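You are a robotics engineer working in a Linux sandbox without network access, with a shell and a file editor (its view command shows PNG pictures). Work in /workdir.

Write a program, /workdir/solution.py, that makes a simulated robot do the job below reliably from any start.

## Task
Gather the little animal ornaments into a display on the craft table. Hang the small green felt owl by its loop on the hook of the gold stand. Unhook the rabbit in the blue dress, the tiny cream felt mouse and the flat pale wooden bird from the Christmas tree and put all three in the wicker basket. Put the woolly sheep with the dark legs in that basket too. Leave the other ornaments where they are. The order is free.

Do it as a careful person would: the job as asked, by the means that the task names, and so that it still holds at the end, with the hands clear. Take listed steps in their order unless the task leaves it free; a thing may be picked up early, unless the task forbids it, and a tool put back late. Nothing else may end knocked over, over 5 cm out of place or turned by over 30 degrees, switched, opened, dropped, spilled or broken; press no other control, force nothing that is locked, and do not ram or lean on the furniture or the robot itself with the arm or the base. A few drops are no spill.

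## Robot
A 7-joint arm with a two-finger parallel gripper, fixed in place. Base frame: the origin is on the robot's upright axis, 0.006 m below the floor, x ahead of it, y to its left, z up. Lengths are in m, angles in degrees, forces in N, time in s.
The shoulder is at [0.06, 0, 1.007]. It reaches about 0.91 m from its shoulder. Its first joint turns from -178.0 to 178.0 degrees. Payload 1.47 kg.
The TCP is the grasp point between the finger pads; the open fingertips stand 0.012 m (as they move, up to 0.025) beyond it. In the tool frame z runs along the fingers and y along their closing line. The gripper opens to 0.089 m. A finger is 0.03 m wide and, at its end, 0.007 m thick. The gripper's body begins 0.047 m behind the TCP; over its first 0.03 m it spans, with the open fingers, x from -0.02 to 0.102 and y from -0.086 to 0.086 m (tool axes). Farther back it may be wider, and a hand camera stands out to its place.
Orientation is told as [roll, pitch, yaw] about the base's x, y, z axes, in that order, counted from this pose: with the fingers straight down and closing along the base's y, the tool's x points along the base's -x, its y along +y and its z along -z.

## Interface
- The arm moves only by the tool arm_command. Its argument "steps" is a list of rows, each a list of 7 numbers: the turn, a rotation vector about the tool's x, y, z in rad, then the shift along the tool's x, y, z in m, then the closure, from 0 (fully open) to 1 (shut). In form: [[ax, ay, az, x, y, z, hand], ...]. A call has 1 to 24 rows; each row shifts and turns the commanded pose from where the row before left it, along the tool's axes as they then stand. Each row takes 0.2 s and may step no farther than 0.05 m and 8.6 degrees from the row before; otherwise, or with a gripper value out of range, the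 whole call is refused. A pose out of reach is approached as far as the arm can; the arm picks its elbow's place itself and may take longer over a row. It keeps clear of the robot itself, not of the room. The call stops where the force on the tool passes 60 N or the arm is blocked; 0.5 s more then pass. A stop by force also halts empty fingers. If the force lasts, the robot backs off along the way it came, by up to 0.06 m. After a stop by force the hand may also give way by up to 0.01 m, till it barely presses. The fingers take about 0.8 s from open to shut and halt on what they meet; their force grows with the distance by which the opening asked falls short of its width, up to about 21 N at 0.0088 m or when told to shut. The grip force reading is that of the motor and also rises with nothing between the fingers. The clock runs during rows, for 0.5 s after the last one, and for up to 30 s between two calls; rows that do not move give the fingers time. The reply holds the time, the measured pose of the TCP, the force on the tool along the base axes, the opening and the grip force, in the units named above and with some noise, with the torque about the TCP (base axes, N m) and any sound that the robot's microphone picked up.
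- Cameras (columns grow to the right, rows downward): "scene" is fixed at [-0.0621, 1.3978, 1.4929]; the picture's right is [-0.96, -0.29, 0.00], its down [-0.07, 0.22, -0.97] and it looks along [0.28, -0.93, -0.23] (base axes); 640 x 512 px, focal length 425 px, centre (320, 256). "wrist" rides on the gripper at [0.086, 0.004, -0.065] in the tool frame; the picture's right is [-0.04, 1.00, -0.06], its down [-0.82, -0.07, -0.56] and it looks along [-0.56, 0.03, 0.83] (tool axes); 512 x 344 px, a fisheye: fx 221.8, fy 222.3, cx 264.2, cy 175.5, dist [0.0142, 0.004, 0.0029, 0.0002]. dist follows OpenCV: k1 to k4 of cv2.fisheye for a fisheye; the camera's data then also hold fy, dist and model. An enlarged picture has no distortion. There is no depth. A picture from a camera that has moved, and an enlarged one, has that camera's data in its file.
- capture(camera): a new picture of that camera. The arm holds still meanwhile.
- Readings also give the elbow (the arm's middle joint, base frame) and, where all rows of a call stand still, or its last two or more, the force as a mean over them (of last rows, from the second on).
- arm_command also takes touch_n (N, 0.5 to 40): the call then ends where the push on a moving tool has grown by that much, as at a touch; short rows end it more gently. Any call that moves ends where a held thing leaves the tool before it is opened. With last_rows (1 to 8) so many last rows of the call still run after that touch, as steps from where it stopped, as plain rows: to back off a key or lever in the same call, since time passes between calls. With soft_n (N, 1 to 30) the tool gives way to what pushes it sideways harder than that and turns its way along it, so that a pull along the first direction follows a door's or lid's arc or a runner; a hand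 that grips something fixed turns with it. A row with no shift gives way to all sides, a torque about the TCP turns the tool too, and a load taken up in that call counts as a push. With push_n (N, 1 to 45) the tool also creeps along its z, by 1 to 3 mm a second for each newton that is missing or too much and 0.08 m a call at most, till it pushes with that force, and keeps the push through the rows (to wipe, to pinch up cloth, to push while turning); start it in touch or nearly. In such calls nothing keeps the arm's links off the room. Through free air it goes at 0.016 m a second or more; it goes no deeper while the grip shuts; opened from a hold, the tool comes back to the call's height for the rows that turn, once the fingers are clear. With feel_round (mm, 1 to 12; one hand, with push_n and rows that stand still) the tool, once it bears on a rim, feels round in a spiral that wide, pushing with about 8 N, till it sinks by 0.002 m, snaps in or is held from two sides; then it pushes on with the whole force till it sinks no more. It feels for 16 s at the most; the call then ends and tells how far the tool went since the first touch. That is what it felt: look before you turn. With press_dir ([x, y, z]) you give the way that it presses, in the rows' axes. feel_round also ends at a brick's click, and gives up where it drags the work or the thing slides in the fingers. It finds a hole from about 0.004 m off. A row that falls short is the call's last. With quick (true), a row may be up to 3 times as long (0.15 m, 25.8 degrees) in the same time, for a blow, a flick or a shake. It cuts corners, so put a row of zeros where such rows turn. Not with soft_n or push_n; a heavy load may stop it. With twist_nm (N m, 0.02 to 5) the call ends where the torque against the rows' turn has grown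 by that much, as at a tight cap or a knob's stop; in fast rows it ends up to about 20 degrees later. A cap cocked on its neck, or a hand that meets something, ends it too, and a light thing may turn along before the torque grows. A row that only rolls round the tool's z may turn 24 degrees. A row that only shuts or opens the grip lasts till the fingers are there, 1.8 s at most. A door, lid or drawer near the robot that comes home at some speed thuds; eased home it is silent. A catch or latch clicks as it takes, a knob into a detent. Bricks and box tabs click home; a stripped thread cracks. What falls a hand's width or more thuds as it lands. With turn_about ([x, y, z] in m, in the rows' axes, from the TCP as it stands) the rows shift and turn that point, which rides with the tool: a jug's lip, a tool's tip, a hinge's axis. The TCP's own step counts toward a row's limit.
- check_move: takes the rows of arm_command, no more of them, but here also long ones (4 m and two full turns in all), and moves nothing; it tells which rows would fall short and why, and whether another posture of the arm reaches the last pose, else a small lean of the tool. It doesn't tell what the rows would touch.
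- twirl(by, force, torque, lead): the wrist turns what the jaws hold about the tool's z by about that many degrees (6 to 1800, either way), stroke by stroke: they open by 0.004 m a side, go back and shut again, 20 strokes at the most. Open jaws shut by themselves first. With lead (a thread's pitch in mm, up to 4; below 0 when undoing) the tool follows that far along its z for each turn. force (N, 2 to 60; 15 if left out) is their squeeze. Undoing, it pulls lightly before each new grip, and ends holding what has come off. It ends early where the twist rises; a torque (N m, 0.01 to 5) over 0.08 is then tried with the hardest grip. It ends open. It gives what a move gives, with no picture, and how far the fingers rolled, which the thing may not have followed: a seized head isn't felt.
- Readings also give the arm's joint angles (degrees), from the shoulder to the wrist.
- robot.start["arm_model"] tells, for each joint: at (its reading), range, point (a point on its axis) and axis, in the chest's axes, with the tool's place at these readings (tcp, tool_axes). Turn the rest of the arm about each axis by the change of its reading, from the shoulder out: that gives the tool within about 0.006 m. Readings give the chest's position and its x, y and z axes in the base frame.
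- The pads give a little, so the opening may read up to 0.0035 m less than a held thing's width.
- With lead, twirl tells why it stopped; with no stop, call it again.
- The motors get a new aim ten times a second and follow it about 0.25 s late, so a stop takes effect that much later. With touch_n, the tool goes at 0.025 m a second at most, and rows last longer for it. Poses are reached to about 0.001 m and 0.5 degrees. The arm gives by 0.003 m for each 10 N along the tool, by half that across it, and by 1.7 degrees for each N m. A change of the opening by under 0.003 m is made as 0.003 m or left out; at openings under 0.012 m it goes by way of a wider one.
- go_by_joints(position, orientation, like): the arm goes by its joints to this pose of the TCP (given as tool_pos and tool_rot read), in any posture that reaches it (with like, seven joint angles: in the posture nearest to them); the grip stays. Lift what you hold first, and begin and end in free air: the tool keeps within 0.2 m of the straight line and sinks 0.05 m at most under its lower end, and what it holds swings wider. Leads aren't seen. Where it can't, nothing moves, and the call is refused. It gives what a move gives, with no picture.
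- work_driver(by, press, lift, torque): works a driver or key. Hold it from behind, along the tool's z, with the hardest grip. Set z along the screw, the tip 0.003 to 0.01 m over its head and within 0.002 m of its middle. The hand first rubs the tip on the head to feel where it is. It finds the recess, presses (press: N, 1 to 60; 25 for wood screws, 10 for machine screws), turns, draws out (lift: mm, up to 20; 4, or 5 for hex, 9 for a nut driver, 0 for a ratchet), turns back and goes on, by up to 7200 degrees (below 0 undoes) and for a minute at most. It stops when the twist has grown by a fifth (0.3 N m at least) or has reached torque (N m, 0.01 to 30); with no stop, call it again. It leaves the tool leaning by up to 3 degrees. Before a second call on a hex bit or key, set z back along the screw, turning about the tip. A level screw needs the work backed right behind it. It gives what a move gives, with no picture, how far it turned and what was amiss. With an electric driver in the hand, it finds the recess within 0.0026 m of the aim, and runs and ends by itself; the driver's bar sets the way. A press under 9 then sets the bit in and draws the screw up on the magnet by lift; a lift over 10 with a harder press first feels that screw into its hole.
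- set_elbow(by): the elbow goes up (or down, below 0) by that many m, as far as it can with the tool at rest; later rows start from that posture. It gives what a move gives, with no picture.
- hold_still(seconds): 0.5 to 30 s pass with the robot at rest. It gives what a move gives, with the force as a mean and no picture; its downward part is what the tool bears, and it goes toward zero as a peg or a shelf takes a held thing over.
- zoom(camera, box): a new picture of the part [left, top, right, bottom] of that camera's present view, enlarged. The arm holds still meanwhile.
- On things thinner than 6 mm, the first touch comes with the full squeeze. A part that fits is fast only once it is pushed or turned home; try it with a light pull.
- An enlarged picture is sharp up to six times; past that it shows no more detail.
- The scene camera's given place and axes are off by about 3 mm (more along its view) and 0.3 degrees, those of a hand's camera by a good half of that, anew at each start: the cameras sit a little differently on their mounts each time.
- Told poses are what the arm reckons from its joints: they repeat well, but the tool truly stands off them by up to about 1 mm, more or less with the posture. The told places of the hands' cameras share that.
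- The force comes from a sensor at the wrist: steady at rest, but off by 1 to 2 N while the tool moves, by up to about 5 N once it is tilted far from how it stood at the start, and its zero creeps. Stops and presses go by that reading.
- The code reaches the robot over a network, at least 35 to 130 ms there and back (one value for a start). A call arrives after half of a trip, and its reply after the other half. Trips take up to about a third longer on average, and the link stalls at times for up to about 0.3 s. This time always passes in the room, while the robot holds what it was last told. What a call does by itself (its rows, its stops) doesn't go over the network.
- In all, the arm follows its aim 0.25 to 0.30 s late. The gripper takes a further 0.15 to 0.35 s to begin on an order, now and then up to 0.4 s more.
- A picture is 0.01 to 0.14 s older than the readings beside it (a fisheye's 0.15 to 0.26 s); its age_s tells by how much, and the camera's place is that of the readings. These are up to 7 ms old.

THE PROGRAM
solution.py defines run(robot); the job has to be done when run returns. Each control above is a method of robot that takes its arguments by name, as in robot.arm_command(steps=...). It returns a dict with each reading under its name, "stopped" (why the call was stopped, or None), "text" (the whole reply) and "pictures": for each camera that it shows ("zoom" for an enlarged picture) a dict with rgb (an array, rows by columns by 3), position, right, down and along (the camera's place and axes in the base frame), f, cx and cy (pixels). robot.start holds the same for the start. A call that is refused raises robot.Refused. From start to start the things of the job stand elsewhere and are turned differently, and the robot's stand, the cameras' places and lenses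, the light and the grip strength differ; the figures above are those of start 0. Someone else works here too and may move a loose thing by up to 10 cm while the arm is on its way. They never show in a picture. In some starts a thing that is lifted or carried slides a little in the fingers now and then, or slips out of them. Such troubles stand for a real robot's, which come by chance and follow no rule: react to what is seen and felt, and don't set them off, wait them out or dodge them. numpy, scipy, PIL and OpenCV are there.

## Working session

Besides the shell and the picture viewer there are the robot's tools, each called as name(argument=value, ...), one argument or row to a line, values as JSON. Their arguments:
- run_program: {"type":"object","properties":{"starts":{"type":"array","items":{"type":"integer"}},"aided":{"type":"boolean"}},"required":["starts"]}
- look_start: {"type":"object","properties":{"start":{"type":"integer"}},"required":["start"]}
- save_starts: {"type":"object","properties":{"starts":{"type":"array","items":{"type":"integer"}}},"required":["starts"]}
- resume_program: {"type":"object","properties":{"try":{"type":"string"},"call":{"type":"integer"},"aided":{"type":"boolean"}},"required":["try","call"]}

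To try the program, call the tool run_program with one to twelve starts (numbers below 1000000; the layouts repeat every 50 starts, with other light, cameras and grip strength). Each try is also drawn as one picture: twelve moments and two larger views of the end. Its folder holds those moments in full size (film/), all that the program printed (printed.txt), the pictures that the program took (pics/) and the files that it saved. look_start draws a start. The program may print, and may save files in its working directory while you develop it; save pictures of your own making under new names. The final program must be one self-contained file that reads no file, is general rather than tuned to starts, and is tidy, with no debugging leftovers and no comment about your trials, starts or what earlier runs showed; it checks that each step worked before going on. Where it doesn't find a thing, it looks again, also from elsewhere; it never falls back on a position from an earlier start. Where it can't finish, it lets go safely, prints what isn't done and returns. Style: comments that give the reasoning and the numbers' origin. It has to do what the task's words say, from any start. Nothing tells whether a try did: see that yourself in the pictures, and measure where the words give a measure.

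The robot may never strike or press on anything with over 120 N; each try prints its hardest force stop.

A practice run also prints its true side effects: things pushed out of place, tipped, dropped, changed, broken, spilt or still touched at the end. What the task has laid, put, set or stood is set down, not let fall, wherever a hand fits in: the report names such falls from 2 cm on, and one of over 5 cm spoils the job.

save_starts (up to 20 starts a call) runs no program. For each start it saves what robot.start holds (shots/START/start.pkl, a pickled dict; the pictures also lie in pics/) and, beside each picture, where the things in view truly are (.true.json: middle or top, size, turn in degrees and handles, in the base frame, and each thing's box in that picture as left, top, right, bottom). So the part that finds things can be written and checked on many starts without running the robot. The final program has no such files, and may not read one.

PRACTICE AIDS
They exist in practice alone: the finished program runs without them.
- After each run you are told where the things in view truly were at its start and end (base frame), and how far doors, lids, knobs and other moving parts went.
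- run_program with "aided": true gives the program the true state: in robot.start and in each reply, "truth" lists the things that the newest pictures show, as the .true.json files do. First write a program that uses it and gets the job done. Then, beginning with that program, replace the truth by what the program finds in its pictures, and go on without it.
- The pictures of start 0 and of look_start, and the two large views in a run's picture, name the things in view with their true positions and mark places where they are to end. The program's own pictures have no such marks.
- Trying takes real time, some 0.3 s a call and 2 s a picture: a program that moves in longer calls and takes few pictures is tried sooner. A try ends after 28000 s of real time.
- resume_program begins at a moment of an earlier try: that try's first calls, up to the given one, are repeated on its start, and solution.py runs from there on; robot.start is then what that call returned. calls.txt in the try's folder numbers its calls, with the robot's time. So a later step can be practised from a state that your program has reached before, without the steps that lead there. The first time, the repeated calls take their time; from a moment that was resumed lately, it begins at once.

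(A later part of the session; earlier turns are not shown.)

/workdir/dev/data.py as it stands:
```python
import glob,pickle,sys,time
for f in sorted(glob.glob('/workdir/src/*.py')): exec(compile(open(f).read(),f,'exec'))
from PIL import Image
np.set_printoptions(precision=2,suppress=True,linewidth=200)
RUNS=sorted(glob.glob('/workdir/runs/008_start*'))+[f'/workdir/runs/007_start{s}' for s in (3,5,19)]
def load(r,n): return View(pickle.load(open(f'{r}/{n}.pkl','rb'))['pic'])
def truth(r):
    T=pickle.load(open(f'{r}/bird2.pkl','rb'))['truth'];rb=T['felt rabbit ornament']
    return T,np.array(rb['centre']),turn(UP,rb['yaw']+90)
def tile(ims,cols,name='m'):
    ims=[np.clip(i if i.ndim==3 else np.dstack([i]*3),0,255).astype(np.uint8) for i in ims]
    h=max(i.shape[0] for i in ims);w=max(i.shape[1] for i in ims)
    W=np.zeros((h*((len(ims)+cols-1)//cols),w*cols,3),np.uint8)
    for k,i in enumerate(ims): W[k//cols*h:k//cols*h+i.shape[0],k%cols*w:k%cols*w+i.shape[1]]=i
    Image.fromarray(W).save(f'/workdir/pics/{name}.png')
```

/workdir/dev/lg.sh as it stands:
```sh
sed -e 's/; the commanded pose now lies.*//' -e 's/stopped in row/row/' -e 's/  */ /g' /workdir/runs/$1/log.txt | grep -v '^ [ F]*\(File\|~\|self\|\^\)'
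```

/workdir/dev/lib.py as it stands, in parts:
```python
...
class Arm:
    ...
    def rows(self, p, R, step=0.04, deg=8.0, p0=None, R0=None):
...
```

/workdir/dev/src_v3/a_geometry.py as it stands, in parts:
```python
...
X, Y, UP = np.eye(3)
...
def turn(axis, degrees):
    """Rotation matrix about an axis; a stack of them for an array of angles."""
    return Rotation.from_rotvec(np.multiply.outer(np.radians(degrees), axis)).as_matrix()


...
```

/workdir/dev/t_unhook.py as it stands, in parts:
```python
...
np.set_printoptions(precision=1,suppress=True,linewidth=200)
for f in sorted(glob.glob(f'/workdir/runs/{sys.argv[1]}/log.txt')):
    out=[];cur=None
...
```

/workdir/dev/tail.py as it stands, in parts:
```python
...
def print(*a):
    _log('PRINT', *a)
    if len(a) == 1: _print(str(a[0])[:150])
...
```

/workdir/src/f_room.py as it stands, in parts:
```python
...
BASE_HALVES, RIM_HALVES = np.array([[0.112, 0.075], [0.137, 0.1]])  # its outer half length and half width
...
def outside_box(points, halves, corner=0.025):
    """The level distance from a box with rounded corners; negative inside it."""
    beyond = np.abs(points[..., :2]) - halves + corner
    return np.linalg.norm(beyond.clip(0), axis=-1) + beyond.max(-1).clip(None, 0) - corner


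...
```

run_program(
  starts=[153,157,161,168,152,166],
  aided=true,
)

```text
start 153: the program ran to its end; ended at 188 s after 113 calls; force stops 0; side effects: none; picture: runs/033_start153/film.png
truly, at the start (base frame, m): felt owl ornament middle [0.524, 0.017, 0.772], turned 4.0 degrees; display stand hook top [0.719, 0.054, 1.061], turned -158.0 degrees; wicker basket middle [0.461, 0.336, 0.807], turned -65.0 degrees; felt rabbit ornament middle [0.268, -0.561, 1.589], turned -87.0 degrees; felt mouse ornament middle [0.303, -0.487, 1.517], turned -87.0 degrees; felt sheep ornament middle [0.405, -0.018, 0.771], turned 5.0 degrees
truly, at the end (base frame, m): felt owl ornament middle [0.715, 0.063, 1.022], turned 142.0 degrees; display stand hook top [0.719, 0.054, 1.061], turned -158.0 degrees; wooden bird ornament middle [0.265, -0.476, 1.39], turned -87.0 degrees; wicker basket middle [0.461, 0.336, 0.807], turned -65.0 degrees; felt rabbit ornament middle [0.268, -0.561, 1.589], turned -87.0 degrees; felt mouse ornament middle [0.303, -0.487, 1.517], turned -87.0 degrees; felt sheep ornament middle [0.405, -0.018, 0.771], turned 5.0 degrees; ornament display stand middle [0.733, 0.019, 0.914], turned -158.0 degrees
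truly, parts that move: green fold-out ornament cover turns from 0 (shut) to 355 (open) degrees: -0 at the start, -0 to -0 on the way, -0 at the end
owl True
trouble the arm fell short of a pose
On the way back: the arm fell short of a pose.
On the way back: the arm fell short of a pose.
On the way back: the arm fell short of a pose.
File "solution.py", line 1518, in _run
    print('trouble ' + str(e)); job.recover()
                                ~~~~~~~~~~~^^
  File "solution.py", line 1396, in recover
    raise Trouble("the arm could not get back over the table")
<run_path>.Trouble: the arm could not get back over the table

start 157: the program ran to its end; ended at 286 s after 170 calls; force stops 0; side effects: none; picture: runs/033_start157/film.png
truly, at the start (base frame, m): felt owl ornament middle [0.386, 0.321, 0.778], turned 45.0 degrees; display stand hook top [0.494, 0.484, 1.067], turned -126.0 degrees; wooden bird ornament middle [0.522, -0.218, 1.395], turned -45.0 degrees; wicker basket middle [0.197, 0.449, 0.813], turned -47.0 degrees; felt rabbit ornament middle [0.58, -0.28, 1.594], turned -45.0 degrees; felt mouse ornament middle [0.557, -0.201, 1.522], turned -45.0 degrees; felt sheep ornament middle [0.321, 0.216, 0.777], turned 47.0 degrees; large lace bow middle [0.431, -0.32, 1.131], turned -45.0 degrees; teal paper honeycomb ball middle [0.686, 0.001, 1.307], turned -45.0 degrees; large ribbon bow middle [0.453, -0.399, 1.243], turned -45.0 degrees; pink paper honeycomb drop middle [0.491, -0.392, 1.068], turned -45.0 degrees
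truly, at the end (base frame, m): felt owl ornament middle [0.486, 0.494, 1.027], turned 170.0 degrees; display stand hook top [0.495, 0.486, 1.067], turned -127.0 degrees; wicker basket middle [0.197, 0.449, 0.813], turned -47.0 degrees; felt rabbit ornament middle [0.58, -0.28, 1.594], turned -45.0 degrees; felt mouse ornament middle [0.557, -0.201, 1.522], turned -45.0 degrees; felt sheep ornament middle [0.196, 0.472, 0.785], turned -63.0 degrees
truly, parts that move: green fold-out ornament cover turns from 0 (shut) to 355 (open) degrees: -0 at the start, -0 to -0 on the way, -0 at the end; brown fold-out ornament cover turns from 0 (shut) to 355 (open) degrees: 354.8 at the start, 354.8 to 354.8 on the way, 354.8 at the end
owl True
The sheep: it slipped from the fingers.
sheep True

start 161: the program ran to its end; ended at 291 s after 170 calls; force stops 0; side effects: none; picture: runs/033_start161/film.png
truly, at the start (base frame, m): felt owl ornament middle [0.392, 0.35, 0.78], turned 42.0 degrees; display stand hook top [0.502, 0.515, 1.069], turned -131.0 degrees; wicker basket middle [0.15, 0.535, 0.816], turned -47.0 degrees; felt rabbit ornament middle [0.54, -0.264, 1.596], turned -50.0 degrees; felt mouse ornament middle [0.524, -0.183, 1.524], turned -50.0 degrees; felt sheep ornament middle [0.317, 0.251, 0.779], turned 46.0 degrees; large lace bow middle [0.389, -0.292, 1.133], turned -50.0 degrees; teal paper honeycomb ball middle [0.668, 0.008, 1.309], turned -50.0 degrees; large ribbon bow middle [0.405, -0.373, 1.245], turned -50.0 degrees; pink paper honeycomb drop middle [0.443, -0.368, 1.07], turned -50.0 degrees
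truly, at the end (base frame, m): felt owl ornament middle [0.493, 0.522, 1.03], turned 171.0 degrees; display stand hook top [0.502, 0.515, 1.069], turned -131.0 degrees; wicker basket middle [0.151, 0.537, 0.816], turned -47.0 degrees; felt rabbit ornament middle [0.54, -0.264, 1.596], turned -50.0 degrees; felt mouse ornament middle [0.524, -0.183, 1.524], turned -50.0 degrees; felt sheep ornament middle [0.144, 0.526, 0.787], turned -48.0 degrees
truly, parts that move: green fold-out ornament cover turns from 0 (shut) to 355 (open) degrees: -0 at the start, -0 to -0 on the way, -0 at the end
owl True
sheep True

start 168: the program ran to its end; ended at 212 s after 125 calls; force stops 0; side effects: none; picture: runs/033_start168/film.png
truly, at the start (base frame, m): felt owl ornament middle [0.398, 0.331, 0.772], turned 43.0 degrees; display stand hook top [0.553, 0.486, 1.061], turned -148.0 degrees; wooden bird ornament middle [0.5, -0.215, 1.39], turned -49.0 degrees; wicker basket middle [0.216, 0.457, 0.808], turned -32.0 degrees; felt rabbit ornament middle [0.555, -0.281, 1.589], turned -49.0 degrees; felt mouse ornament middle [0.537, -0.2, 1.517], turned -49.0 degrees; felt sheep ornament middle [0.328, 0.232, 0.771], turned 45.0 degrees; large lace bow middle [0.403, -0.311, 1.125], turned -49.0 degrees; teal paper honeycomb ball middle [0.678, -0.007, 1.302], turned -49.0 degrees; large ribbon bow middle [0.421, -0.392, 1.238], turned -49.0 degrees; pink paper honeycomb drop middle [0.459, -0.387, 1.063], turned -49.0 degrees
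truly, at the end (base frame, m): felt owl ornament middle [0.551, 0.499, 1.022], turned 155.0 degrees; display stand hook top [0.556, 0.489, 1.061], turned -150.0 degrees; wooden bird ornament middle [0.5, -0.215, 1.39], turned -49.0 degrees; wicker basket middle [0.216, 0.457, 0.808], turned -32.0 degrees; felt rabbit ornament middle [0.555, -0.281, 1.589], turned -49.0 degrees; felt mouse ornament middle [0.537, -0.2, 1.517], turned -49.0 degrees; felt sheep ornament middle [0.468, 0.453, 0.771], turned 157.0 degrees; ornament display stand middle [0.575, 0.457, 0.914], turned -150.0 degrees; small green fold-out paper ornament middle [0.302, 0.641, 0.759], turned -59.0 degrees; green fold-out ornament cover middle [0.28, 0.649, 0.761], turned to -0.0 degrees (shut 0.0, open 355.0)
truly, parts that move: green fold-out ornament cover turns from 0 (shut) to 355 (open) degrees: -0 at the start, -0 to -0 on the way, -0 at the end; right table drawer slides from 0 (shut) to 320 (open) mm: 0 at the start, 0 to 0 on the way, 0 at the end
owl True
trouble the arm fell short of a pose
On the way back: the arm fell short of a pose.
On the way back: the arm fell short of a pose.
On the way back: the arm fell short of a pose.
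File "solution.py", line 1518, in _run
    print('trouble ' + str(e)); job.recover()
                                ~~~~~~~~~~~^^
  File "solution.py", line 1396, in recover
    raise Trouble("the arm could not get back over the table")
<run_path>.Trouble: the arm could not get back over the table

start 152: the program ran to its end; ended at 693 s after 427 calls; force stops 0; side effects: owl on the floor; picture: runs/033_start152/film.png
truly, at the start (base frame, m): felt owl ornament middle [0.391, 0.318, 0.782], turned 48.0 degrees; display stand hook top [0.502, 0.495, 1.071], turned -152.0 degrees; wooden bird ornament middle [0.532, -0.219, 1.399], turned -45.0 degrees; wicker basket middle [0.162, 0.462, 0.817], turned -10.0 degrees; felt rabbit ornament middle [0.591, -0.28, 1.598], turned -45.0 degrees; felt mouse ornament middle [0.568, -0.202, 1.526], turned -45.0 degrees; felt sheep ornament middle [0.317, 0.207, 0.781], turned 53.0 degrees; large lace bow middle [0.442, -0.322, 1.135], turned -45.0 degrees; teal paper honeycomb ball middle [0.695, 0.002, 1.311], turned -45.0 degrees; large ribbon bow middle [0.465, -0.401, 1.247], turned -45.0 degrees; pink paper honeycomb drop middle [0.503, -0.393, 1.072], turned -45.0 degrees
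truly, at the end (base frame, m): display stand hook top [0.484, 0.484, 1.071], turned -150.0 degrees; wooden bird ornament middle [0.532, -0.219, 1.399], turned -45.0 degrees; wicker basket middle [0.156, 0.466, 0.817], turned -11.0 degrees; felt rabbit ornament middle [0.591, -0.28, 1.598], turned -45.0 degrees; felt mouse ornament middle [0.568, -0.202, 1.526], turned -45.0 degrees; felt sheep ornament middle [0.187, 0.482, 0.789], turned 114.0 degrees
truly, parts that move: green fold-out ornament cover turns from 0 (shut) to 355 (open) degrees: -0 at the start, -0 to -0 on the way, -0 at the end
trouble it slipped from the fingers
The owl: it slipped from the fingers.
The owl: the owl was not seen on the table.
The owl: the owl was not seen on the table.
The owl: the owl was not seen on the table.
The owl: the owl was not seen on the table.
owl False
sheep True

start 166: the program ran to its end; ended at 414 s after 245 calls; force stops 0; side effects: basket tipped; basket on the floor; basket was pushed out of place; picture: runs/033_start166/film.png
truly, at the start (base frame, m): felt owl ornament middle [0.464, 0.419, 0.767], turned 46.0 degrees; display stand hook top [0.565, 0.597, 1.056], turned -142.0 degrees; wooden bird ornament middle [0.581, -0.125, 1.385], turned -47.0 degrees; wicker basket middle [0.226, 0.515, 0.803], turned 131.0 degrees; felt rabbit ornament middle [0.637, -0.189, 1.584], turned -47.0 degrees; felt mouse ornament middle [0.617, -0.109, 1.512], turned -47.0 degrees; felt sheep ornament middle [0.396, 0.317, 0.766], turned 47.0 degrees; large lace bow middle [0.486, -0.223, 1.12], turned -47.0 degrees; large ribbon bow middle [0.506, -0.303, 1.233], turned -47.0 degrees; pink paper honeycomb drop middle [0.544, -0.297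, 1.058], turned -47.0 degrees; teal paper honeycomb ball middle [0.753, 0.089, 1.297], turned -47.0 degrees; knitted skate ornament middle [0.568, -0.354, 1.319], turned -47.0 degrees
truly, at the end (base frame, m): felt owl ornament middle [0.596, 0.633, 1.017], turned 141.0 degrees; display stand hook top [0.604, 0.619, 1.056], turned -153.0 degrees; wooden bird ornament middle [0.581, -0.125, 1.385], turned -47.0 degrees; wicker basket middle [0.038, 0.41, 0.043], turned 151.0 degrees; felt rabbit ornament middle [0.637, -0.189, 1.584], turned -47.0 degrees; felt mouse ornament middle [0.617, -0.109, 1.512], turned -47.0 degrees; felt sheep ornament middle [0.396, 0.317, 0.766], turned 47.0 degrees
truly, parts that move: right table drawer slides from 0 (shut) to 320 (open) mm: 0 at the start, 0 to 0 on the way, 0 at the end; green fold-out ornament cover turns from 0 (shut) to 355 (open) degrees: -0 at the start, -0 to -0 on the way, -0 at the end
owl True
trouble the basket was not seen on the table
The sheep: the basket was not seen on the table.
The sheep: the basket was not seen on the table.
The sheep: the arm fell short of a pose.
The sheep: the basket was not seen on the table.
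The sheep: the arm fell short of a pose.
sheep False
```

```bash
cd /workdir; sh dev/lg.sh 033_start166 | grep -v 'survey_table\|straighten\|foot/4\|basket/4' | cut -c1-170 | sed -n '/--- owl/,/trouble the basket/p' | head -120
```

```text
PRINT --- owl
57 look_at_stand:1081 t107 [0.471 0.375 1.107] [ 70 -16 -27 132 4 12 -14] [0.4 0.2 1.4] 0.0888 0.1
59 look_at_stand:1081 t110 [0.404 0.438 1.156] [ 53 -15 0 125 -22 23 28] [ 0.5 -0.2 0.4] 0.0888 0.0
61 look_at_stand:1081 t111 [0.338 0.499 1.107] [ 46 -9 19 121 -47 31 67] [ 0.4 -0.3 0.3] 0.0888 0.0
 FIT Stand score=0.9 foot=[0.591 0.563 0.753] yaw=127.75 out=[-0.612 0.791 0. ] tip=[0.544 0.623 1.059] bend=[0.55 0.615 1.051]
PRINT scene [-0.002 0. -0.002] 0.9716283082962036
 FIT Lying owl/4 likeness=0.65 middle=[0.412 0.403 0.771] yaw=81.82 origin=[0.416 0.428 0.771]
 FIT Lying owl/4 likeness=0.62 middle=[0.395 0.327 0.765] yaw=233.95 origin=[0.38 0.306 0.765]
64 look_at_animal:1047 t115 [0.318 0.397 0.9 ] [ 53 -4 5 140 -5 27 13] [-0.1 -0.5 0.5] 0.0888 0.0
66 look_at_animal:1047 t118 [0.4 0.326 0.9 ] [ 47 -4 -4 140 3 26 -8] [0.2 0. 0. ] 0.0888 0.1
 FIT Lying owl/2 likeness=0.72 middle=[0.413 0.403 0.769] yaw=82.03 origin=[0.417 0.428 0.769]
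 FIT Lying owl/2 likeness=0.65 middle=[0.395 0.327 0.768] yaw=49.65 origin=[0.411 0.346 0.768]
 FIT Lying fit:sheep/2 likeness=0.52 middle=[0.409 0.401 0.77 ] yaw=345.03 origin=[0.428 0.394 0.77 ]
 FIT Lying fit:owl/2 likeness=0.73 middle=[0.413 0.402 0.768] yaw=83.76 origin=[0.416 0.428 0.768]
 FIT Loop lying_loop knot=[0.416 0.427 0.768] seen=[0.646 0.565]
 FIT Loop lying_loop knot=[0.405 0.38 0.771] seen=[0.222 0.179]
68 pick_up:1129 t121 [0.434 0.386 0.897] [ 46 12 -2 116 10 44 -46] [ 0. -0.2 0.5] 0.0581 0.1
 FIT Lying fit:owl/1 likeness=0.78 middle=[0.414 0.403 0.768] yaw=85.36 origin=[0.417 0.429 0.768]
70 pick_up:1135 t125 [0.421 0.396 0.826] [ 50 19 -4 120 13 34 -48] [0.2 0. 0.4] 0.0581 0.0
71 pick_up:1137 t128 [0.413 0.402 0.777] [ 49 25 -2 121 14 27 -48] [-0.3 -0.5 1.2] 0.0581 0.8 row 13: TOUCH
72 pick_up:1141 t129 [0.413 0.401 0.782] [ 49 24 -2 121 14 28 -48] [0. 0. 0.4] 0.0581 0.1
73 take:758 t131 [0.413 0.402 0.783] [ 49 24 -2 121 14 28 -48] [-0.1 0.2 0.4] 0.0152 27.7
74 take:759 t132 [0.413 0.402 0.783] [ 49 24 -2 121 14 28 -48] [-0.4 0.2 0.8] 0.0152 27.9
75 pick_up:1144 t134 [0.421 0.396 0.826] [ 49 19 -3 120 12 34 -47] [-0.1 0.2 0. ] 0.0152 28.1
76 pick_up:1144 t136 [0.435 0.386 0.897] [ 47 12 -4 116 10 45 -47] [ 0. -0.2 -0.1] 0.0152 28.1
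77 hang_owl:1324 t137 [0.415 0.459 0.914] [ 57 17 -6 108 2 46 -2] [-0.1 -0.2 0.2] 0.0152 28.2
79 hang_owl:1327 t143 [0.446 0.498 1.015] [ 69 32 -20 130 0 -70 10] [ 0.4 -0.7 0.6] 0.0152 27.8
80 hang_owl:1329 t145 [0.457 0.58 1.008] [ 77 47 -16 106 28 -66 -2] [ 0.8 -0.6 0.5] 0.0152 27.7
81 hang_owl:1331 t149 [0.517 0.632 1.017] [ 72 58 -18 84 28 -54 -4] [ 0.8 -0.4 0.5] 0.0152 27.7
 FIT Loop measured knot=[0.526 0.644 1.042] seen=[0.51 0.764]
84 hang_owl:1338 t151 [0.521 0.628 1.016] [ 74 60 -18 80 35 -54 -8] [ 0.8 -0.5 0.4] 0.0152 27.7
85 hang_owl:1338 t152 [0.532 0.614 1.016] [ 72 59 -18 83 32 -56 -6] [ 0.7 -0.6 0.6] 0.0152 28.3
86 hang_owl:1338 t154 [0.54 0.603 1.01 ] [ 71 58 -18 85 30 -56 -4] [ 0.6 -0.6 0.4] 0.0152 27.8
87 hang_owl:1338 t155 [0.548 0.594 1.009] [ 70 58 -18 86 29 -57 -3] [ 0.8 -0.5 0.4] 0.0152 27.9
 FIT Loop measured knot=[0.558 0.599 1.036] seen=[0.621 0.785]
PRINT threaded [-0.005 0.006 -0.003] [ 0.003 -0.004 0. ] 0.892132043838501
91 hang_owl:1354 t157 [0.549 0.602 0.998] [ 70 61 -18 82 30 -57 -4] [-0.1 -1.2 1.9] 0.0152 27.7
92 hang_owl:1356 t159 [0.549 0.601 0.997] [ 70 61 -18 82 30 -57 -3] [ 0.8 -0.5 0.5] 0.0292 0.8
93 hang_owl:1356 t160 [0.549 0.602 0.997] [ 70 61 -18 82 30 -57 -3] [ 0.7 -0.6 0.5] 0.0422 0.0
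94 hang_owl:1356 t162 [0.549 0.602 0.997] [ 70 61 -18 82 30 -57 -3] [ 0.8 -0.6 0.5] 0.0548 0.0
95 hang_owl:1357 t164 [0.474 0.541 0.998] [ 76 49 -17 108 30 -71 0] [ 0.8 -0.5 0.6] 0.0548 0.0 the forearm leant on something, up to 33 N hardest press of base, trunk or 
 FIT Loop hang_owl knot=[0.556 0.605 1.022] seen=[0.795 0.799]
PRINT owl True
98 look_at_basket:1064 t169 [0.175 0.478 1.002] [-22 45 101 122 -19 52 10] [-0.1 -0.2 0.6] 0.0548 0.1 the forearm leant on something, up to 48 N heard: thud hardest press
 FIT Lying basket/1 likeness=0.22 middle=[0.275 0.352 0.841] yaw=195.38 origin=[0.275 0.352 0.841]
 FIT Lying basket/1 likeness=0.15 middle=[0.191 0.372 0.841] yaw=79.55 origin=[0.191 0.372 0.841]
100 to_table:983 t175 [0.445 0.498 1.016] [ 16 38 44 130 1 -70 -26] [ 0.4 -0.8 0.8] 0.0548 0.0 hardest press of base, trunk or arm so far: 47 N
101 to_table:983 t178 [0.415 0.459 0.913] [ 70 18 -20 107 9 46 -6] [-0.1 0.1 0.1] 0.0548 0.1 hardest press of base, trunk or arm so far: 47 N
102 to_table:988 t181 [0.246 0.377 1.22 ] [ 76 -4 -11 78 -1 105 1] [-0.1 0. 0. ] 0.0548 0.0 hardest press of base, trunk or arm so far: 47 N
112 look_at_basket:1064 t199 [0.55 0.57 1.01] [ 52 50 -27 50 57 74 -28] [ 0. -0.2 0.7] 0.0548 0.0 hardest press of base, trunk or arm so far: 47 N
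 FIT Lying basket/1 likeness=0.22 middle=[0.599 0.429 0.841] yaw=156.07 origin=[0.599 0.429 0.841]
 FIT Lying basket/1 likeness=0.22 middle=[0.566 0.761 0.841] yaw=200.05 origin=[0.566 0.761 0.841]
PRINT trouble the basket was not seen on the table
```

View /workdir/runs/033_start166/film.png

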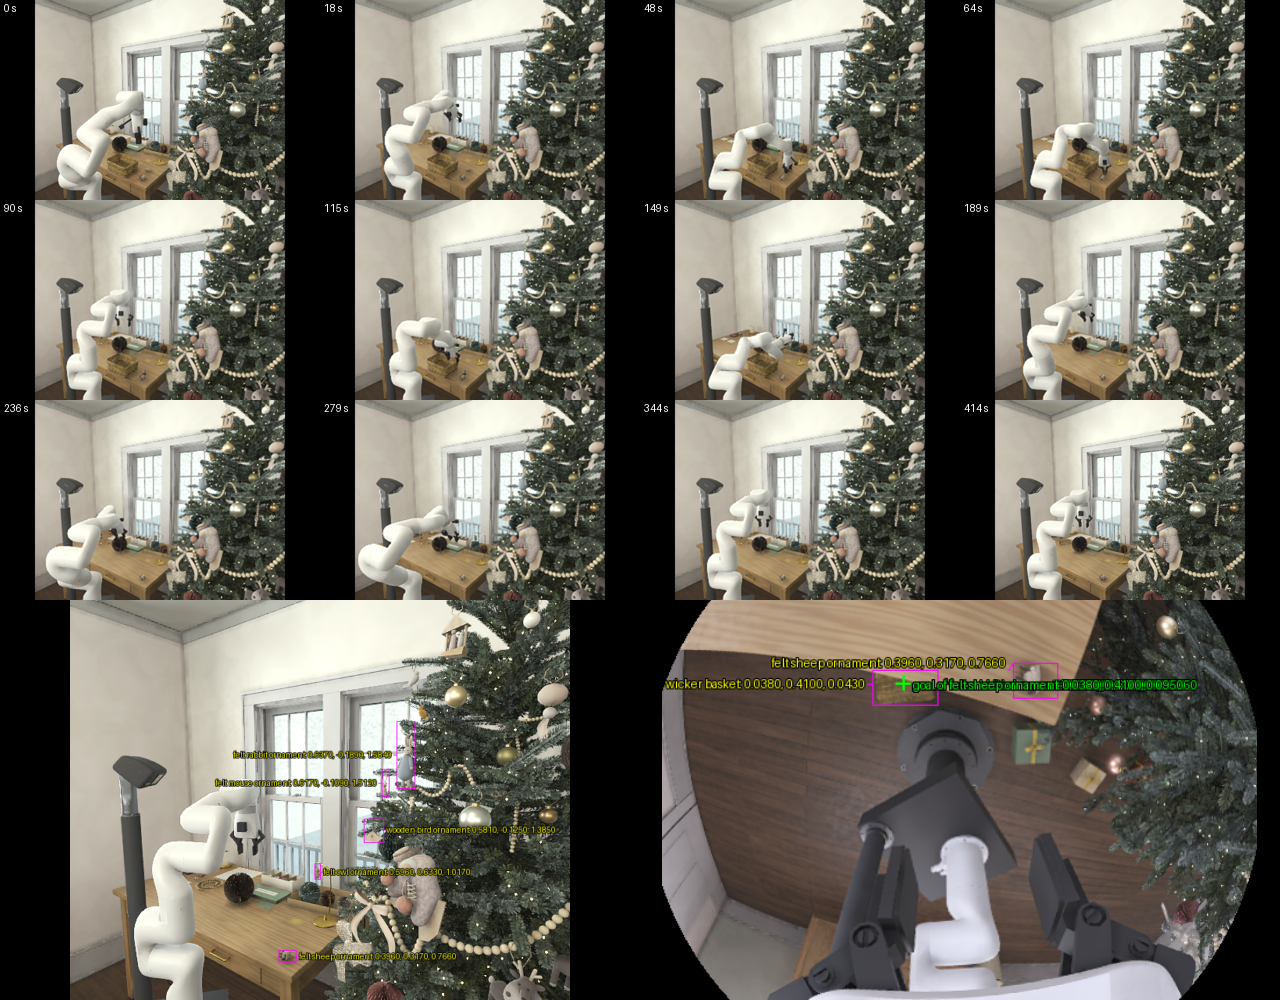

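```bash
cd /workdir; grep -i 'leant' runs/0[23]*/log.txt | sed -e 's/  */ /g' -e 's/\/log.txt//' | cut -c1-200; cat dev/kin.py; python3 - <<'E'
import pickle
s=pickle.load(open('/workdir/shots/0/start.pkl','rb'));print(s['arm_model'])
E
```

```text
runs/025_start107:508 to_table:919 t941 [ 0.486 -0.076 1.182] [ -2 -2 -12 84 8 102 10] [3.9 5.8 0.9] 0.0888 0.2 the wrist leant on something, up to 14 N stops so far: 24, the hardest at 176 N stopped 
runs/025_start107:509 to_table:919 t942 [ 0.484 -0.076 1.182] [ -2 -2 -12 83 8 102 10] [0.9 0.2 1.4] 0.0888 0.2 the wrist leant on something, up to 30 N stops so far: 25, the hardest at 176 N stopped 
runs/025_start107:510 to_table:919 t943 [ 0.484 -0.076 1.183] [ -2 -2 -12 83 8 102 10] [1.7 5.4 1.3] 0.0888 0.1 the wrist leant on something, up to 13 N stops so far: 26, the hardest at 176 N stopped 
runs/032_start157:42 _run:1503 t72 [0.382 0.242 0.794] [ 18 15 4 132 40 55 -51] [ 0.2 0. -0.5] 0.0 17.7 the wrist leant on something, up to 21 N
runs/032_start168:42 _run:1503 t74 [0.454 0.305 0.832] [ -6 34 36 104 12 65 -36] [-0.3 0.2 0.3] 0.0 16.9 the forearm leant on something, up to 29 N stops so far: 1 stopped in row 7: the arm was blocke
runs/032_start168:43 to_table:981 t77 [0.283 0.355 1.221] [ 2 -7 51 79 5 105 -4] [ 0.1 0.2 -0.2] 0.0 17.1 the forearm leant on something, up to 7 N stops so far: 1
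runs/033_start166:95 hang_owl:1357 t164 [0.474 0.541 0.998] [ 76 49 -17 108 30 -71 0] [ 0.8 -0.5 0.6] 0.0548 0.0 the forearm leant on something, up to 33 N hardest press of base, trunk or arm so far: 
runs/033_start166:98 look_at_basket:1064 t169 [0.175 0.478 1.002] [-22 45 101 122 -19 52 10] [-0.1 -0.2 0.6] 0.0548 0.1 the forearm leant on something, up to 48 N heard: thud hardest press of base, tr
from lib import *
import json
from scipy.optimize import least_squares
M=pickle.load(open('/workdir/shots/0/start.pkl','rb'))['arm_model']
CH=np.array([0,0,1.007])
def fk(q,pts=False):
    R=np.eye(3);t=np.zeros(3);P=[]
    for i in range(7):
        P.append(R@M['point'][i]+t+CH)
        Ri=turn(M['axis'][i],q[i]-M['at'][i]);p=np.array(M['point'][i])
        t=t+R@(p-Ri@p);R=R@Ri
    out=R@M['tcp']+t+CH,R@np.array(M['tool_axes']).T
    return (*out,np.array(P)) if pts else out
def ik(p,R,like):
    like=np.array(like,float);rg=np.array(M['range'])
    def f(q):
        a,b=fk(q);return np.r_[(a-p)*1000,Rotation.from_matrix(b.T@R).as_rotvec()*300,(q-like)*0.01]
    s=least_squares(f,like,bounds=(rg[:,0],rg[:,1]));return s.x,np.linalg.norm(s.fun[:6])
def truth(s):
    T={}
    for c in ('scene','wrist'):
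        for t in json.load(open(f'/workdir/shots/{s}/pics/000_{c}.true.json'))['things']: T[t['name']]=t
    r=T['felt rabbit ornament'];return T,np.array(r['centre']),turn(UP,r['yaw']+90)
if __name__=='__main__':
    np.set_printoptions(precision=2,suppress=True,linewidth=200)
    print(fk([60.5,-40.4,5.2,114.3,-107.1,91.5,68.9])); print(fk([0]*7,True))
    for s in (0,2,3,8,10,15,19):
        T,O,Q=truth(s);print(s)
        hk=T['display stand hook']
        for n,P,d in (('mouse',O+Q@[.041,.076,-.1],Q@heading(-55)),('rab',O+Q@[0,0,-.04],Q@heading(-45)),('bird',O+Q@[.004,.1,-.218],Q@heading(-95)),('hook',np.array(hk['top'])-.06*UP,heading(hk['yaw']+180))):
            az=np.degrees(np.arctan2(P[1],P[0]-.06))
            for back in (0.15,0):
                q,e=ik(P-back*d,tool_axes(d,UP),[az,-20,0,90,0,20 if n!='hook' else -40,0]);print('  ',n,back,q.round(),round(e,1),end='')
            print()
{'at': [51.6, -34.87, -21.25, 99.93, -12.98, 112.6, -151.14], 'range': [[-175.0, 175.0], [-116.0, 118.0], [-175.0, 175.0], [-3.0, 181.0], [-175.0, 175.0], [-95.0, 178.0], [-175.0, 175.0]], 'point': [[0.06, 0.0, 0.0], [0.06, 0.0, 0.0], [-0.0441, -0.1313, 0.2404], [-0.0042, -0.1116, 0.2684], [0.2559, 0.0118, 0.4694], [0.2559, 0.0118, 0.4694], [0.3224, 0.0484, 0.3724]], 'axis': [[0.0, 0.0, 1.0], [-0.7837, 0.6212, 0.0], [-0.3552, -0.4481, 0.8204], [-0.5457, 0.812, 0.2072], [0.8089, 0.4457, 0.3835], [-0.4825, 0.8759, -0.0002], [-0.0006, -0.0006, -1.0]], 'slides': [False, False, False, False, False, False, False], 'tcp': [0.3223, 0.0483, 0.2226], 'tool_axes': [[-1.0, 0.0002, 0.0006], [0.0002, 1.0, -0.0006], [-0.0006, -0.0006, -1.0]]}
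```

```bash
cd /workdir; ls runs/033_start166/film; python3 - <<'E'
from PIL import Image
import glob
f=sorted(glob.glob('/workdir/runs/033_start166/film/*'))
im=Image.open(f[6]);print(im.size);w,h=im.size
im.crop((0,int(h*.5),int(w*.65),h)).resize((1100,850),Image.LANCZOS).save('/workdir/pics/m.png')
E
sh dev/lg.sh 033_start152 | grep -v 'survey_table\|straighten\|foot/4\|basket/4' | cut -c1-150 | sed -n '/pick_up/,/not seen/p' | head -75
```

```text
00_0s.png
01_18s.png
02_48s.png
03_64s.png
04_90s.png
05_115s.png
06_149s.png
07_189s.png
08_236s.png
09_279s.png
10_344s.png
11_414s.png
(640, 400)
25 pick_up:1129 t38 [0.374 0.33 0.908] [ 40 1 7 126 0 53 93] [-0.6 -0.1 0.1] 0.0581 0.0
 FIT Lying fit:owl/1 likeness=0.72 middle=[0.377 0.333 0.782] yaw=314.78 origin=[0.395 0.315 0.782]
27 pick_up:1135 t42 [0.375 0.33 0.838] [ 40 8 7 130 -2 42 94] [-0.5 -0.1 0.2] 0.0581 0.0
28 pick_up:1137 t45 [0.376 0.33 0.79 ] [ 40 15 6 131 -3 34 94] [-1. -0.8 1.2] 0.0581 0.0 row 12: TOUCH
29 pick_up:1141 t46 [0.375 0.33 0.795] [ 40 14 6 131 -3 35 94] [-0.3 -0.3 -0.1] 0.0581 0.1
30 take:758 t48 [0.375 0.33 0.796] [ 40 14 6 131 -3 35 94] [-0.6 -0.5 1.2] 0.0149 26.3
31 take:759 t49 [0.375 0.33 0.796] [ 40 14 6 131 -3 35 94] [-0.3 -0.2 0.7] 0.0149 26.6
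32 pick_up:1144 t50 [0.374 0.33 0.837] [ 40 8 7 130 -2 42 94] [-0.5 -0.3 -0.4] 0.0149 25.5
33 pick_up:1144 t52 [0.374 0.331 0.909] [ 39 1 7 125 0 53 93] [-0.3 -0.1 0.2] 0.0149 26.0
34 _run:1508 t53 [0.369 0.328 0.912] [ 39 0 8 126 0 54 63] [-0.3 -0.6 -0.1] 0.0 18.6 heard: thud row 4: the held thing left the tool; the commanded po
PRINT trouble it slipped from the fingers
35 to_table:988 t56 [0.26 0.369 1.221] [ 47 -4 14 78 1 105 -1] [-0.5 0. 0. ] 0.0 18.8
37 set_down:1186 t59 [0.26 0.37 1.22] [ 47 -31 10 115 8 66 -7] [0.5 0.8 0.6] 0.0 18.7
39 set_down:1189 t64 [-0.068 0.661 0.94 ] [ 87 48 27 54 -20 81 -82] [-0.2 -0.5 0. ] 0.0 18.8
40 set_down:1191 t70 [-0.071 0.661 0.822] [ 87 52 24 67 -21 65 -80] [-0.7 -0.3 0.4] 0.0 18.6
41 set_down:1191 t72 [-0.071 0.661 0.793] [ 87 54 24 68 -22 62 -79] [-0.1 -0.9 1. ] 0.0 18.4 row 8: TOUCH
42 set_down:1192 t74 [-0.071 0.661 0.794] [ 87 54 24 68 -22 62 -79] [-0.2 -0.5 2.7] 0.0199 0.4
43 set_down:1192 t75 [-0.071 0.661 0.793] [ 87 54 24 68 -22 62 -79] [-0.4 -0.2 0.4] 0.0401 0.0
44 set_down:1192 t77 [-0.071 0.661 0.793] [ 87 54 24 68 -22 62 -79] [-0.3 -0.2 0.3] 0.06 0.0
45 to_table:983 t80 [-0.069 0.661 0.94 ] [ 88 48 26 55 -19 81 -82] [-0.3 -0.4 0.1] 0.06 0.1
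46 to_table:988 t84 [0.259 0.368 1.218] [ 54 -4 7 80 1 104 0] [ 0.4 -0.6 -0.1] 0.06 0.0
48 to_table:988 t86 [0.261 0.369 1.22 ] [ 54 -4 7 79 0 105 0] [-0.6 -0.4 0.3] 0.06 0.0
PRINT --- owl
58 look_at_stand:1081 t100 [0.388 0.278 1.133] [ 47 -42 -8 148 5 24 -14] [0.4 1.5 0.5] 0.06 0.0
60 look_at_stand:1081 t102 [0.326 0.343 1.182] [ 36 -42 16 140 2 32 11] [0.9 1.1 0.6] 0.06 0.1
62 look_at_stand:1081 t103 [0.263 0.407 1.131] [ 25 -42 40 139 -3 32 38] [0.5 1.2 0.8] 0.06 0.1
 FIT Stand score=0.9 foot=[0.523 0.457 0.764] yaw=119.24 out=[-0.489 0.873 0. ] tip=[0.486 0.524 1.07 ] bend=[0.491 0.515 1.062]
PRINT scene [-0.002 -0.003 0.006] 0.8385443687438965
 FIT Lying owl/4 likeness=0.53 middle=[0.311 0.334 0.79 ] yaw=340.3 origin=[0.335 0.326 0.79 ]
 FIT Lying owl/4 likeness=0.48 middle=[0.312 0.218 0.793] yaw=55.61 origin=[0.327 0.239 0.793]
65 look_at_animal:1047 t107 [0.241 0.316 0.921] [ 45 -31 18 158 9 34 7] [0.1 0.4 0.5] 0.0888 0.0
67 look_at_animal:1047 t108 [0.325 0.244 0.922] [ 39 -30 3 159 6 34 -11] [-0.1 0.6 0.3] 0.0888 0.1
 FIT Lying owl/2 likeness=0.58 middle=[0.311 0.334 0.791] yaw=335.1 origin=[0.334 0.323 0.791]
 FIT Lying owl/2 likeness=0.57 middle=[0.315 0.217 0.782] yaw=56.65 origin=[0.329 0.238 0.782]
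 FIT Lying fit:owl/2 likeness=0.6 middle=[0.31 0.335 0.787] yaw=338.16 origin=[0.333 0.326 0.787]
 FIT Lying fit:sheep/2 likeness=0.38 middle=[0.311 0.337 0.782] yaw=251.88 origin=[0.302 0.319 0.782]
 FIT Loop lying_loop knot=[0.333 0.326 0.781] seen=[0.374 0.375]
 FIT Loop lying_loop knot=[0.291 0.349 0.79 ] seen=[0.058 0.193]
69 roll_over:1096 t112 [0.325 0.244 0.922] [ 39 -30 3 159 6 34 -11] [-0.1 0.5 0.6] 0.0 21.0
70 roll_over:1097 t116 [0.343 0.297 0.932] [ 24 -22 16 151 47 37 101] [0. 0.6 0. ] 0.0 20.8
71 roll_over:1099 t122 [0.31 0.326 0.823] [ 34 -2 21 152 79 15 76] [0. 0.8 0.2] 0.0 21.0 row 24: TOUCH
72 stroke:736 t128 [0.324 0.359 0.821] [ 34 4 22 146 76 12 80] [0.4 1.3 1.3] 0.0 21.0
73 roll_over:1103 t130 [0.324 0.358 0.841] [ 34 0 21 148 68 15 88] [-0.2 0.8 -0.3] 0.0 21.2
74 roll_over:1104 t132 [0.343 0.297 0.932] [ 25 -22 15 151 47 36 102] [ 0.2 0.7 -0.1] 0.0 21.0
 FIT Lying owl/4 likeness=0.53 middle=[0.311 0.334 0.79 ] yaw=340.3 origin=[0.335 0.326 0.79 ]
 FIT Lying owl/4 likeness=0.48 middle=[0.312 0.218 0.793] yaw=55.61 origin=[0.327 0.239 0.793]
75 look_at_animal:1047 t138 [0.243 0.318 0.922] [ 45 -30 18 157 8 34 7] [-0.1 0.3 0.5] 0.0888 0.2
77 look_at_animal:1047 t140 [0.325 0.243 0.921] [ 40 -31 1 159 5 34 -10] [-0.4 0.5 0.1] 0.0888 0.1
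 FIT Lying owl/2 likeness=0.69 middle=[0.314 0.355 0.784] yaw=341.9 origin=[0.339 0.347 0.784]
 FIT Lying owl/2 likeness=0.56 middle=[0.314 0.218 0.782] yaw=60.68 origin=[0.327 0.24 0.782]
 FIT Lying fit:owl/2 likeness=0.69 middle=[0.315 0.355 0.784] yaw=341.96 origin=[0.339 0.347 0.784]
 FIT Lying fit:sheep/2 likeness=0.43 middle=[0.319 0.356 0.788] yaw=256.4 origin=[0.317 0.337 0.788]
 FIT Loop lying_loop knot=[0.339 0.347 0.781] seen=[0.439 0.664]
 FIT Loop lying_loop knot=[0.291 0.352 0.789] seen=[0.137 0.226]
79 pick_up:1129 t143 [0.355 0.331 0.914] [ 33 6 7 118 17 67 50] [-1.2 0. -0.7] 0.0581 0.1
80 pick_up:1135 t147 [0.331 0.345 0.843] [ 35 11 9 125 19 55 50] [-0.8 0.3 -0.2] 0.0581 0.2
81 pick_up:1137 t150 [0.314 0.356 0.794] [ 37 17 11 128 21 47 50] [-1.8 -0.2 0.5] 0.0576 0.0 row 13: TOUCH
82 pick_up:1141 t151 [0.314 0.356 0.798] [ 36 16 11 128 21 47 50] [-1.5 0. -0.5] 0.0581 0.0
83 take:758 t153 [0.314 0.356 0.798] [ 36 16 11 128 21 47 50] [-1.1 -0.1 -0.6] 0.0151 25.6
84 take:759 t154 [0.314 0.356 0.798] [ 36 16 11 128 21 47 50] [-1.3 0. -0.7] 0.0151 25.5
85 pick_up:1144 t156 [0.331 0.345 0.844] [ 35 11 10 125 19 55 50] [-1.5 0.1 -0.9] 0.0151 25.5
86 pick_up:1144 t158 [0.355 0.331 0.913] [ 32 6 8 118 17 68 50] [-1.1 -0.2 -0.8] 0.0 14.6
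PRINT The owl: it slipped from the fingers.
87 to_table:988 t158 [0.353 0.332 0.918] [ 32 6 8 118 17 68 49] [-1.3 0. -0.7] 0.0 20.5 heard: thud row 1: the held thing left the tool; the commanded
88 to_table:988 t160 [0.353 0.332 0.917] [ 32 6 8 118 17 68 49] [-1. 0. -1.] 0.0 21.2 heard: thud, thud
89 to_table:988 t163 [0.26 0.369 1.22 ] [ 42 -4 19 79 1 105 -1] [-1.2 -0.1 0. ] 0.0 21.0
91 set_down:1186 t165 [0.26 0.369 1.219] [ 59 -30 1 115 1 66 -1] [-0.2 0.7 0.1] 0.0 21.6
93 set_down:1189 t170 [-0.068 0.661 0.938] [ 93 47 15 55 -11 80 -85] [-0.8 0.1 -0.1] 0.0 21.6
94 set_down:1191 t176 [-0.07 0.66 0.818] [ 92 51 15 67 -13 64 -84] [-0.9 0.1 0.1] 0.0 21.5
95 set_down:1191 t178 [-0.071 0.66 0.793] [ 92 53 15 68 -14 61 -83] [-0.4 0. 0.5] 0.0 21.1 row 7: TOUCH
96 set_down:1192 t179 [-0.071 0.66 0.794] [ 92 53 15 68 -14 61 -83] [-0.8 -1.2 2.3] 0.0197 0.0
97 set_down:1192 t182 [-0.071 0.66 0.793] [ 92 53 15 68 -14 60 -83] [-1. -0.7 1.9] 0.0396 0.1
98 set_down:1192 t184 [-0.071 0.66 0.792] [ 92 53 15 68 -14 60 -83] [-0.6 -0.2 0. ] 0.0595 0.0
99 to_table:983 t187 [-0.069 0.66 0.937] [ 92 47 17 55 -12 80 -84] [-0.8 -0.3 -0.4] 0.0595 0.0
100 to_table:988 t191 [0.261 0.37 1.22 ] [ 64 -3 -2 78 0 105 0] [-0.6 -0.1 -0.1] 0.0595 0.0
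```

View /workdir/pics/m.png

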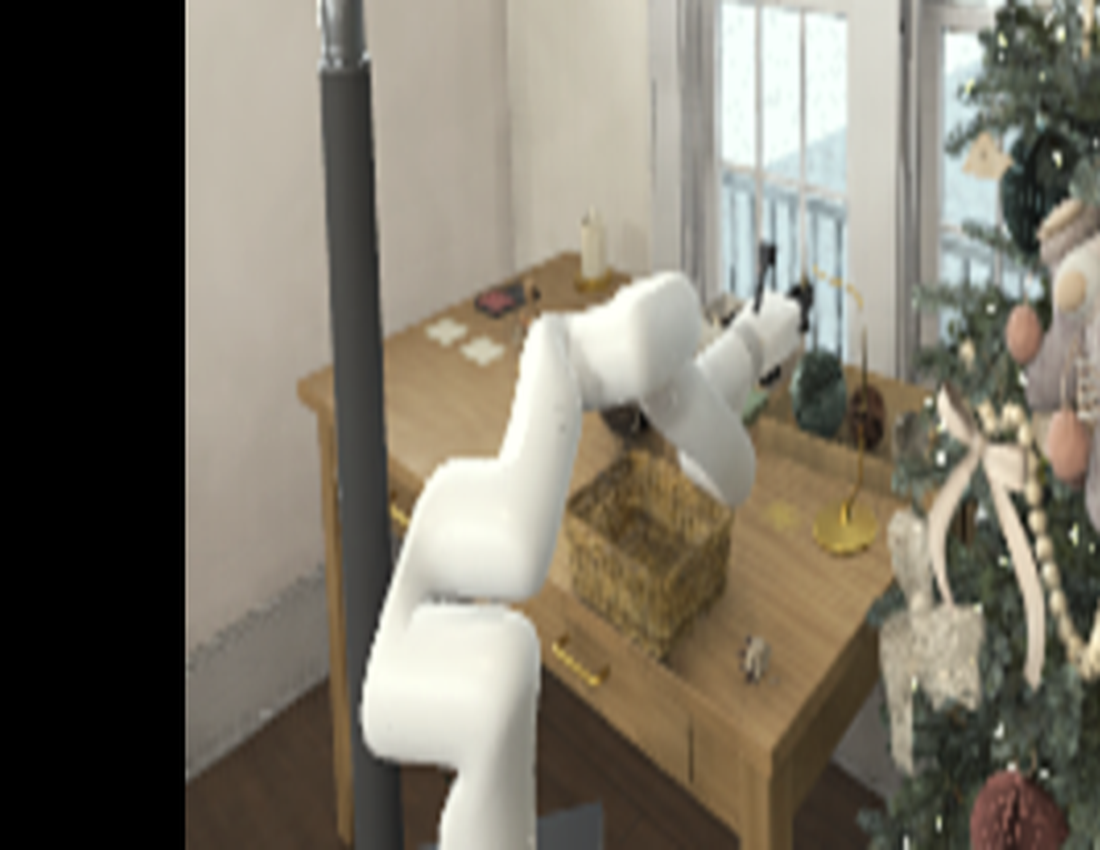

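```bash
cd /workdir/dev; cat > t_wrist.py <<'E'
from data import *
import re
M=pickle.load(open('/workdir/shots/0/start.pkl','rb'))['arm_model']
def fk(q):
    R=np.eye(3);t=np.zeros(3);P=[]
    for i in range(7):
        P.append(R@M['point'][i]+t+[0,0,1.007])
        Ri=turn(np.array(M['axis'][i]),q[i]-M['at'][i]);p=np.array(M['point'][i])
        t=t+R@(p-Ri@p);R=R@Ri
    return np.array(P),R@np.array(M['tool_axes']).T
for r in sorted(glob.glob('/workdir/runs/'+sys.argv[1])):
    L=open(r+'/log.txt').read().split('\n');b=None;rows=[];last=''
    for l in L:
        if 'FIT Lying basket/1' in l and 'basket/1' not in last:
            b=(np.array(re.findall(r'\[(.*?)\]',l)[0].split(),float),float(re.search(r'yaw=(\S+)',l)[1]))
        last=l
        if re.match(r'\d+ ',l) and b:
            a=[np.array(x.split(),float) for x in re.findall(r'\[(.*?)\]',l)[:2]];P,R=fk(a[1])
            rows.append((P[4][2]-b[0][2]+0.088,float(outside_box((P[4]-b[0])@turn(UP,b[1]),RIM_HALVES)),np.degrees(np.arcsin(-R[2,2])),l.split()[0]+l.split()[1]))
    if rows: m=min(rows);print(r[-12:],'wrist over table %.3f beside rim %.3f pitch %.0f'%m[:3],m[3],' others %.3f %s'%min((x[0],x[3]) for x in rows if 'hang_owl' not in x[3] and 'to_table' not in x[3]))
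E
python3 t_wrist.py '03[13]*'
```

```text
031_start102 wrist over table 0.234 beside rim 0.071 pitch 66 98lay_in_basket:1097  others 0.234 98lay_in_basket:1097
031_start103 wrist over table 0.144 beside rim 0.170 pitch -7 226hang_owl:1267  others 0.240 100lay_in_basket:1107
031_start105 wrist over table 0.167 beside rim 0.044 pitch -1 294hang_owl:1295  others 0.254 137lay_in_basket:1097
031_start107 wrist over table 0.187 beside rim 0.115 pitch 1 244to_table:933  others 0.260 28pick_up:1076
031_start108 wrist over table 0.192 beside rim 0.099 pitch 0 294to_table:933  others 0.257 100lay_in_basket:1107
031_start110 wrist over table 0.196 beside rim 0.189 pitch 1 260hang_owl:1265  others 0.241 100lay_in_basket:1107
031_start111 wrist over table 0.176 beside rim 0.128 pitch 3 238hang_owl:1294  others 0.259 100lay_in_basket:1107
031_start112 wrist over table 0.191 beside rim 0.223 pitch 0 280hang_owl:1265  others 0.232 100lay_in_basket:1107
031_start116 wrist over table 0.182 beside rim 0.086 pitch 1 419to_table:933  others 0.255 39lay_in_basket:1107
031_start117 wrist over table 0.186 beside rim 0.131 pitch 1 262to_table:933  others 0.257 100lay_in_basket:1107
031_start118 wrist over table 0.177 beside rim 0.006 pitch 1 237hang_owl:1292  others 0.249 100lay_in_basket:1107
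031_start119 wrist over table 0.175 beside rim 0.286 pitch 2 244hang_owl:1292  others 0.254 98lay_in_basket:1097
033_start152 wrist over table 0.244 beside rim 0.085 pitch 49 311roll_over:1099  others 0.244 311roll_over:1099
033_start153 wrist over table 0.197 beside rim 0.187 pitch 0 83hang_owl:1327  others 0.273 28pick_up:1137
033_start157 wrist over table 0.180 beside rim 0.214 pitch 50 116_run:1508  others 0.180 116_run:1508
033_start161 wrist over table 0.147 beside rim 0.153 pitch -6 99hang_owl:1357  others 0.187 117pick_up:1144
033_start166 wrist over table 0.148 beside rim -0.004 pitch -8 95hang_owl:1357  others 0.270 71pick_up:1137
033_start168 wrist over table 0.192 beside rim 0.101 pitch 0 79hang_owl:1327  others 0.208 113pick_up:1144/workdir/dev/t_wrist.py:19: RuntimeWarning: invalid value encountered in arcsin
  rows.append((P[4][2]-b[0][2]+0.088,float(outside_box((P[4]-b[0])@turn(UP,b[1]),RIM_HALVES)),np.degrees(np.arcsin(-R[2,2])),l.split()[0]+l.split()[1]))
```

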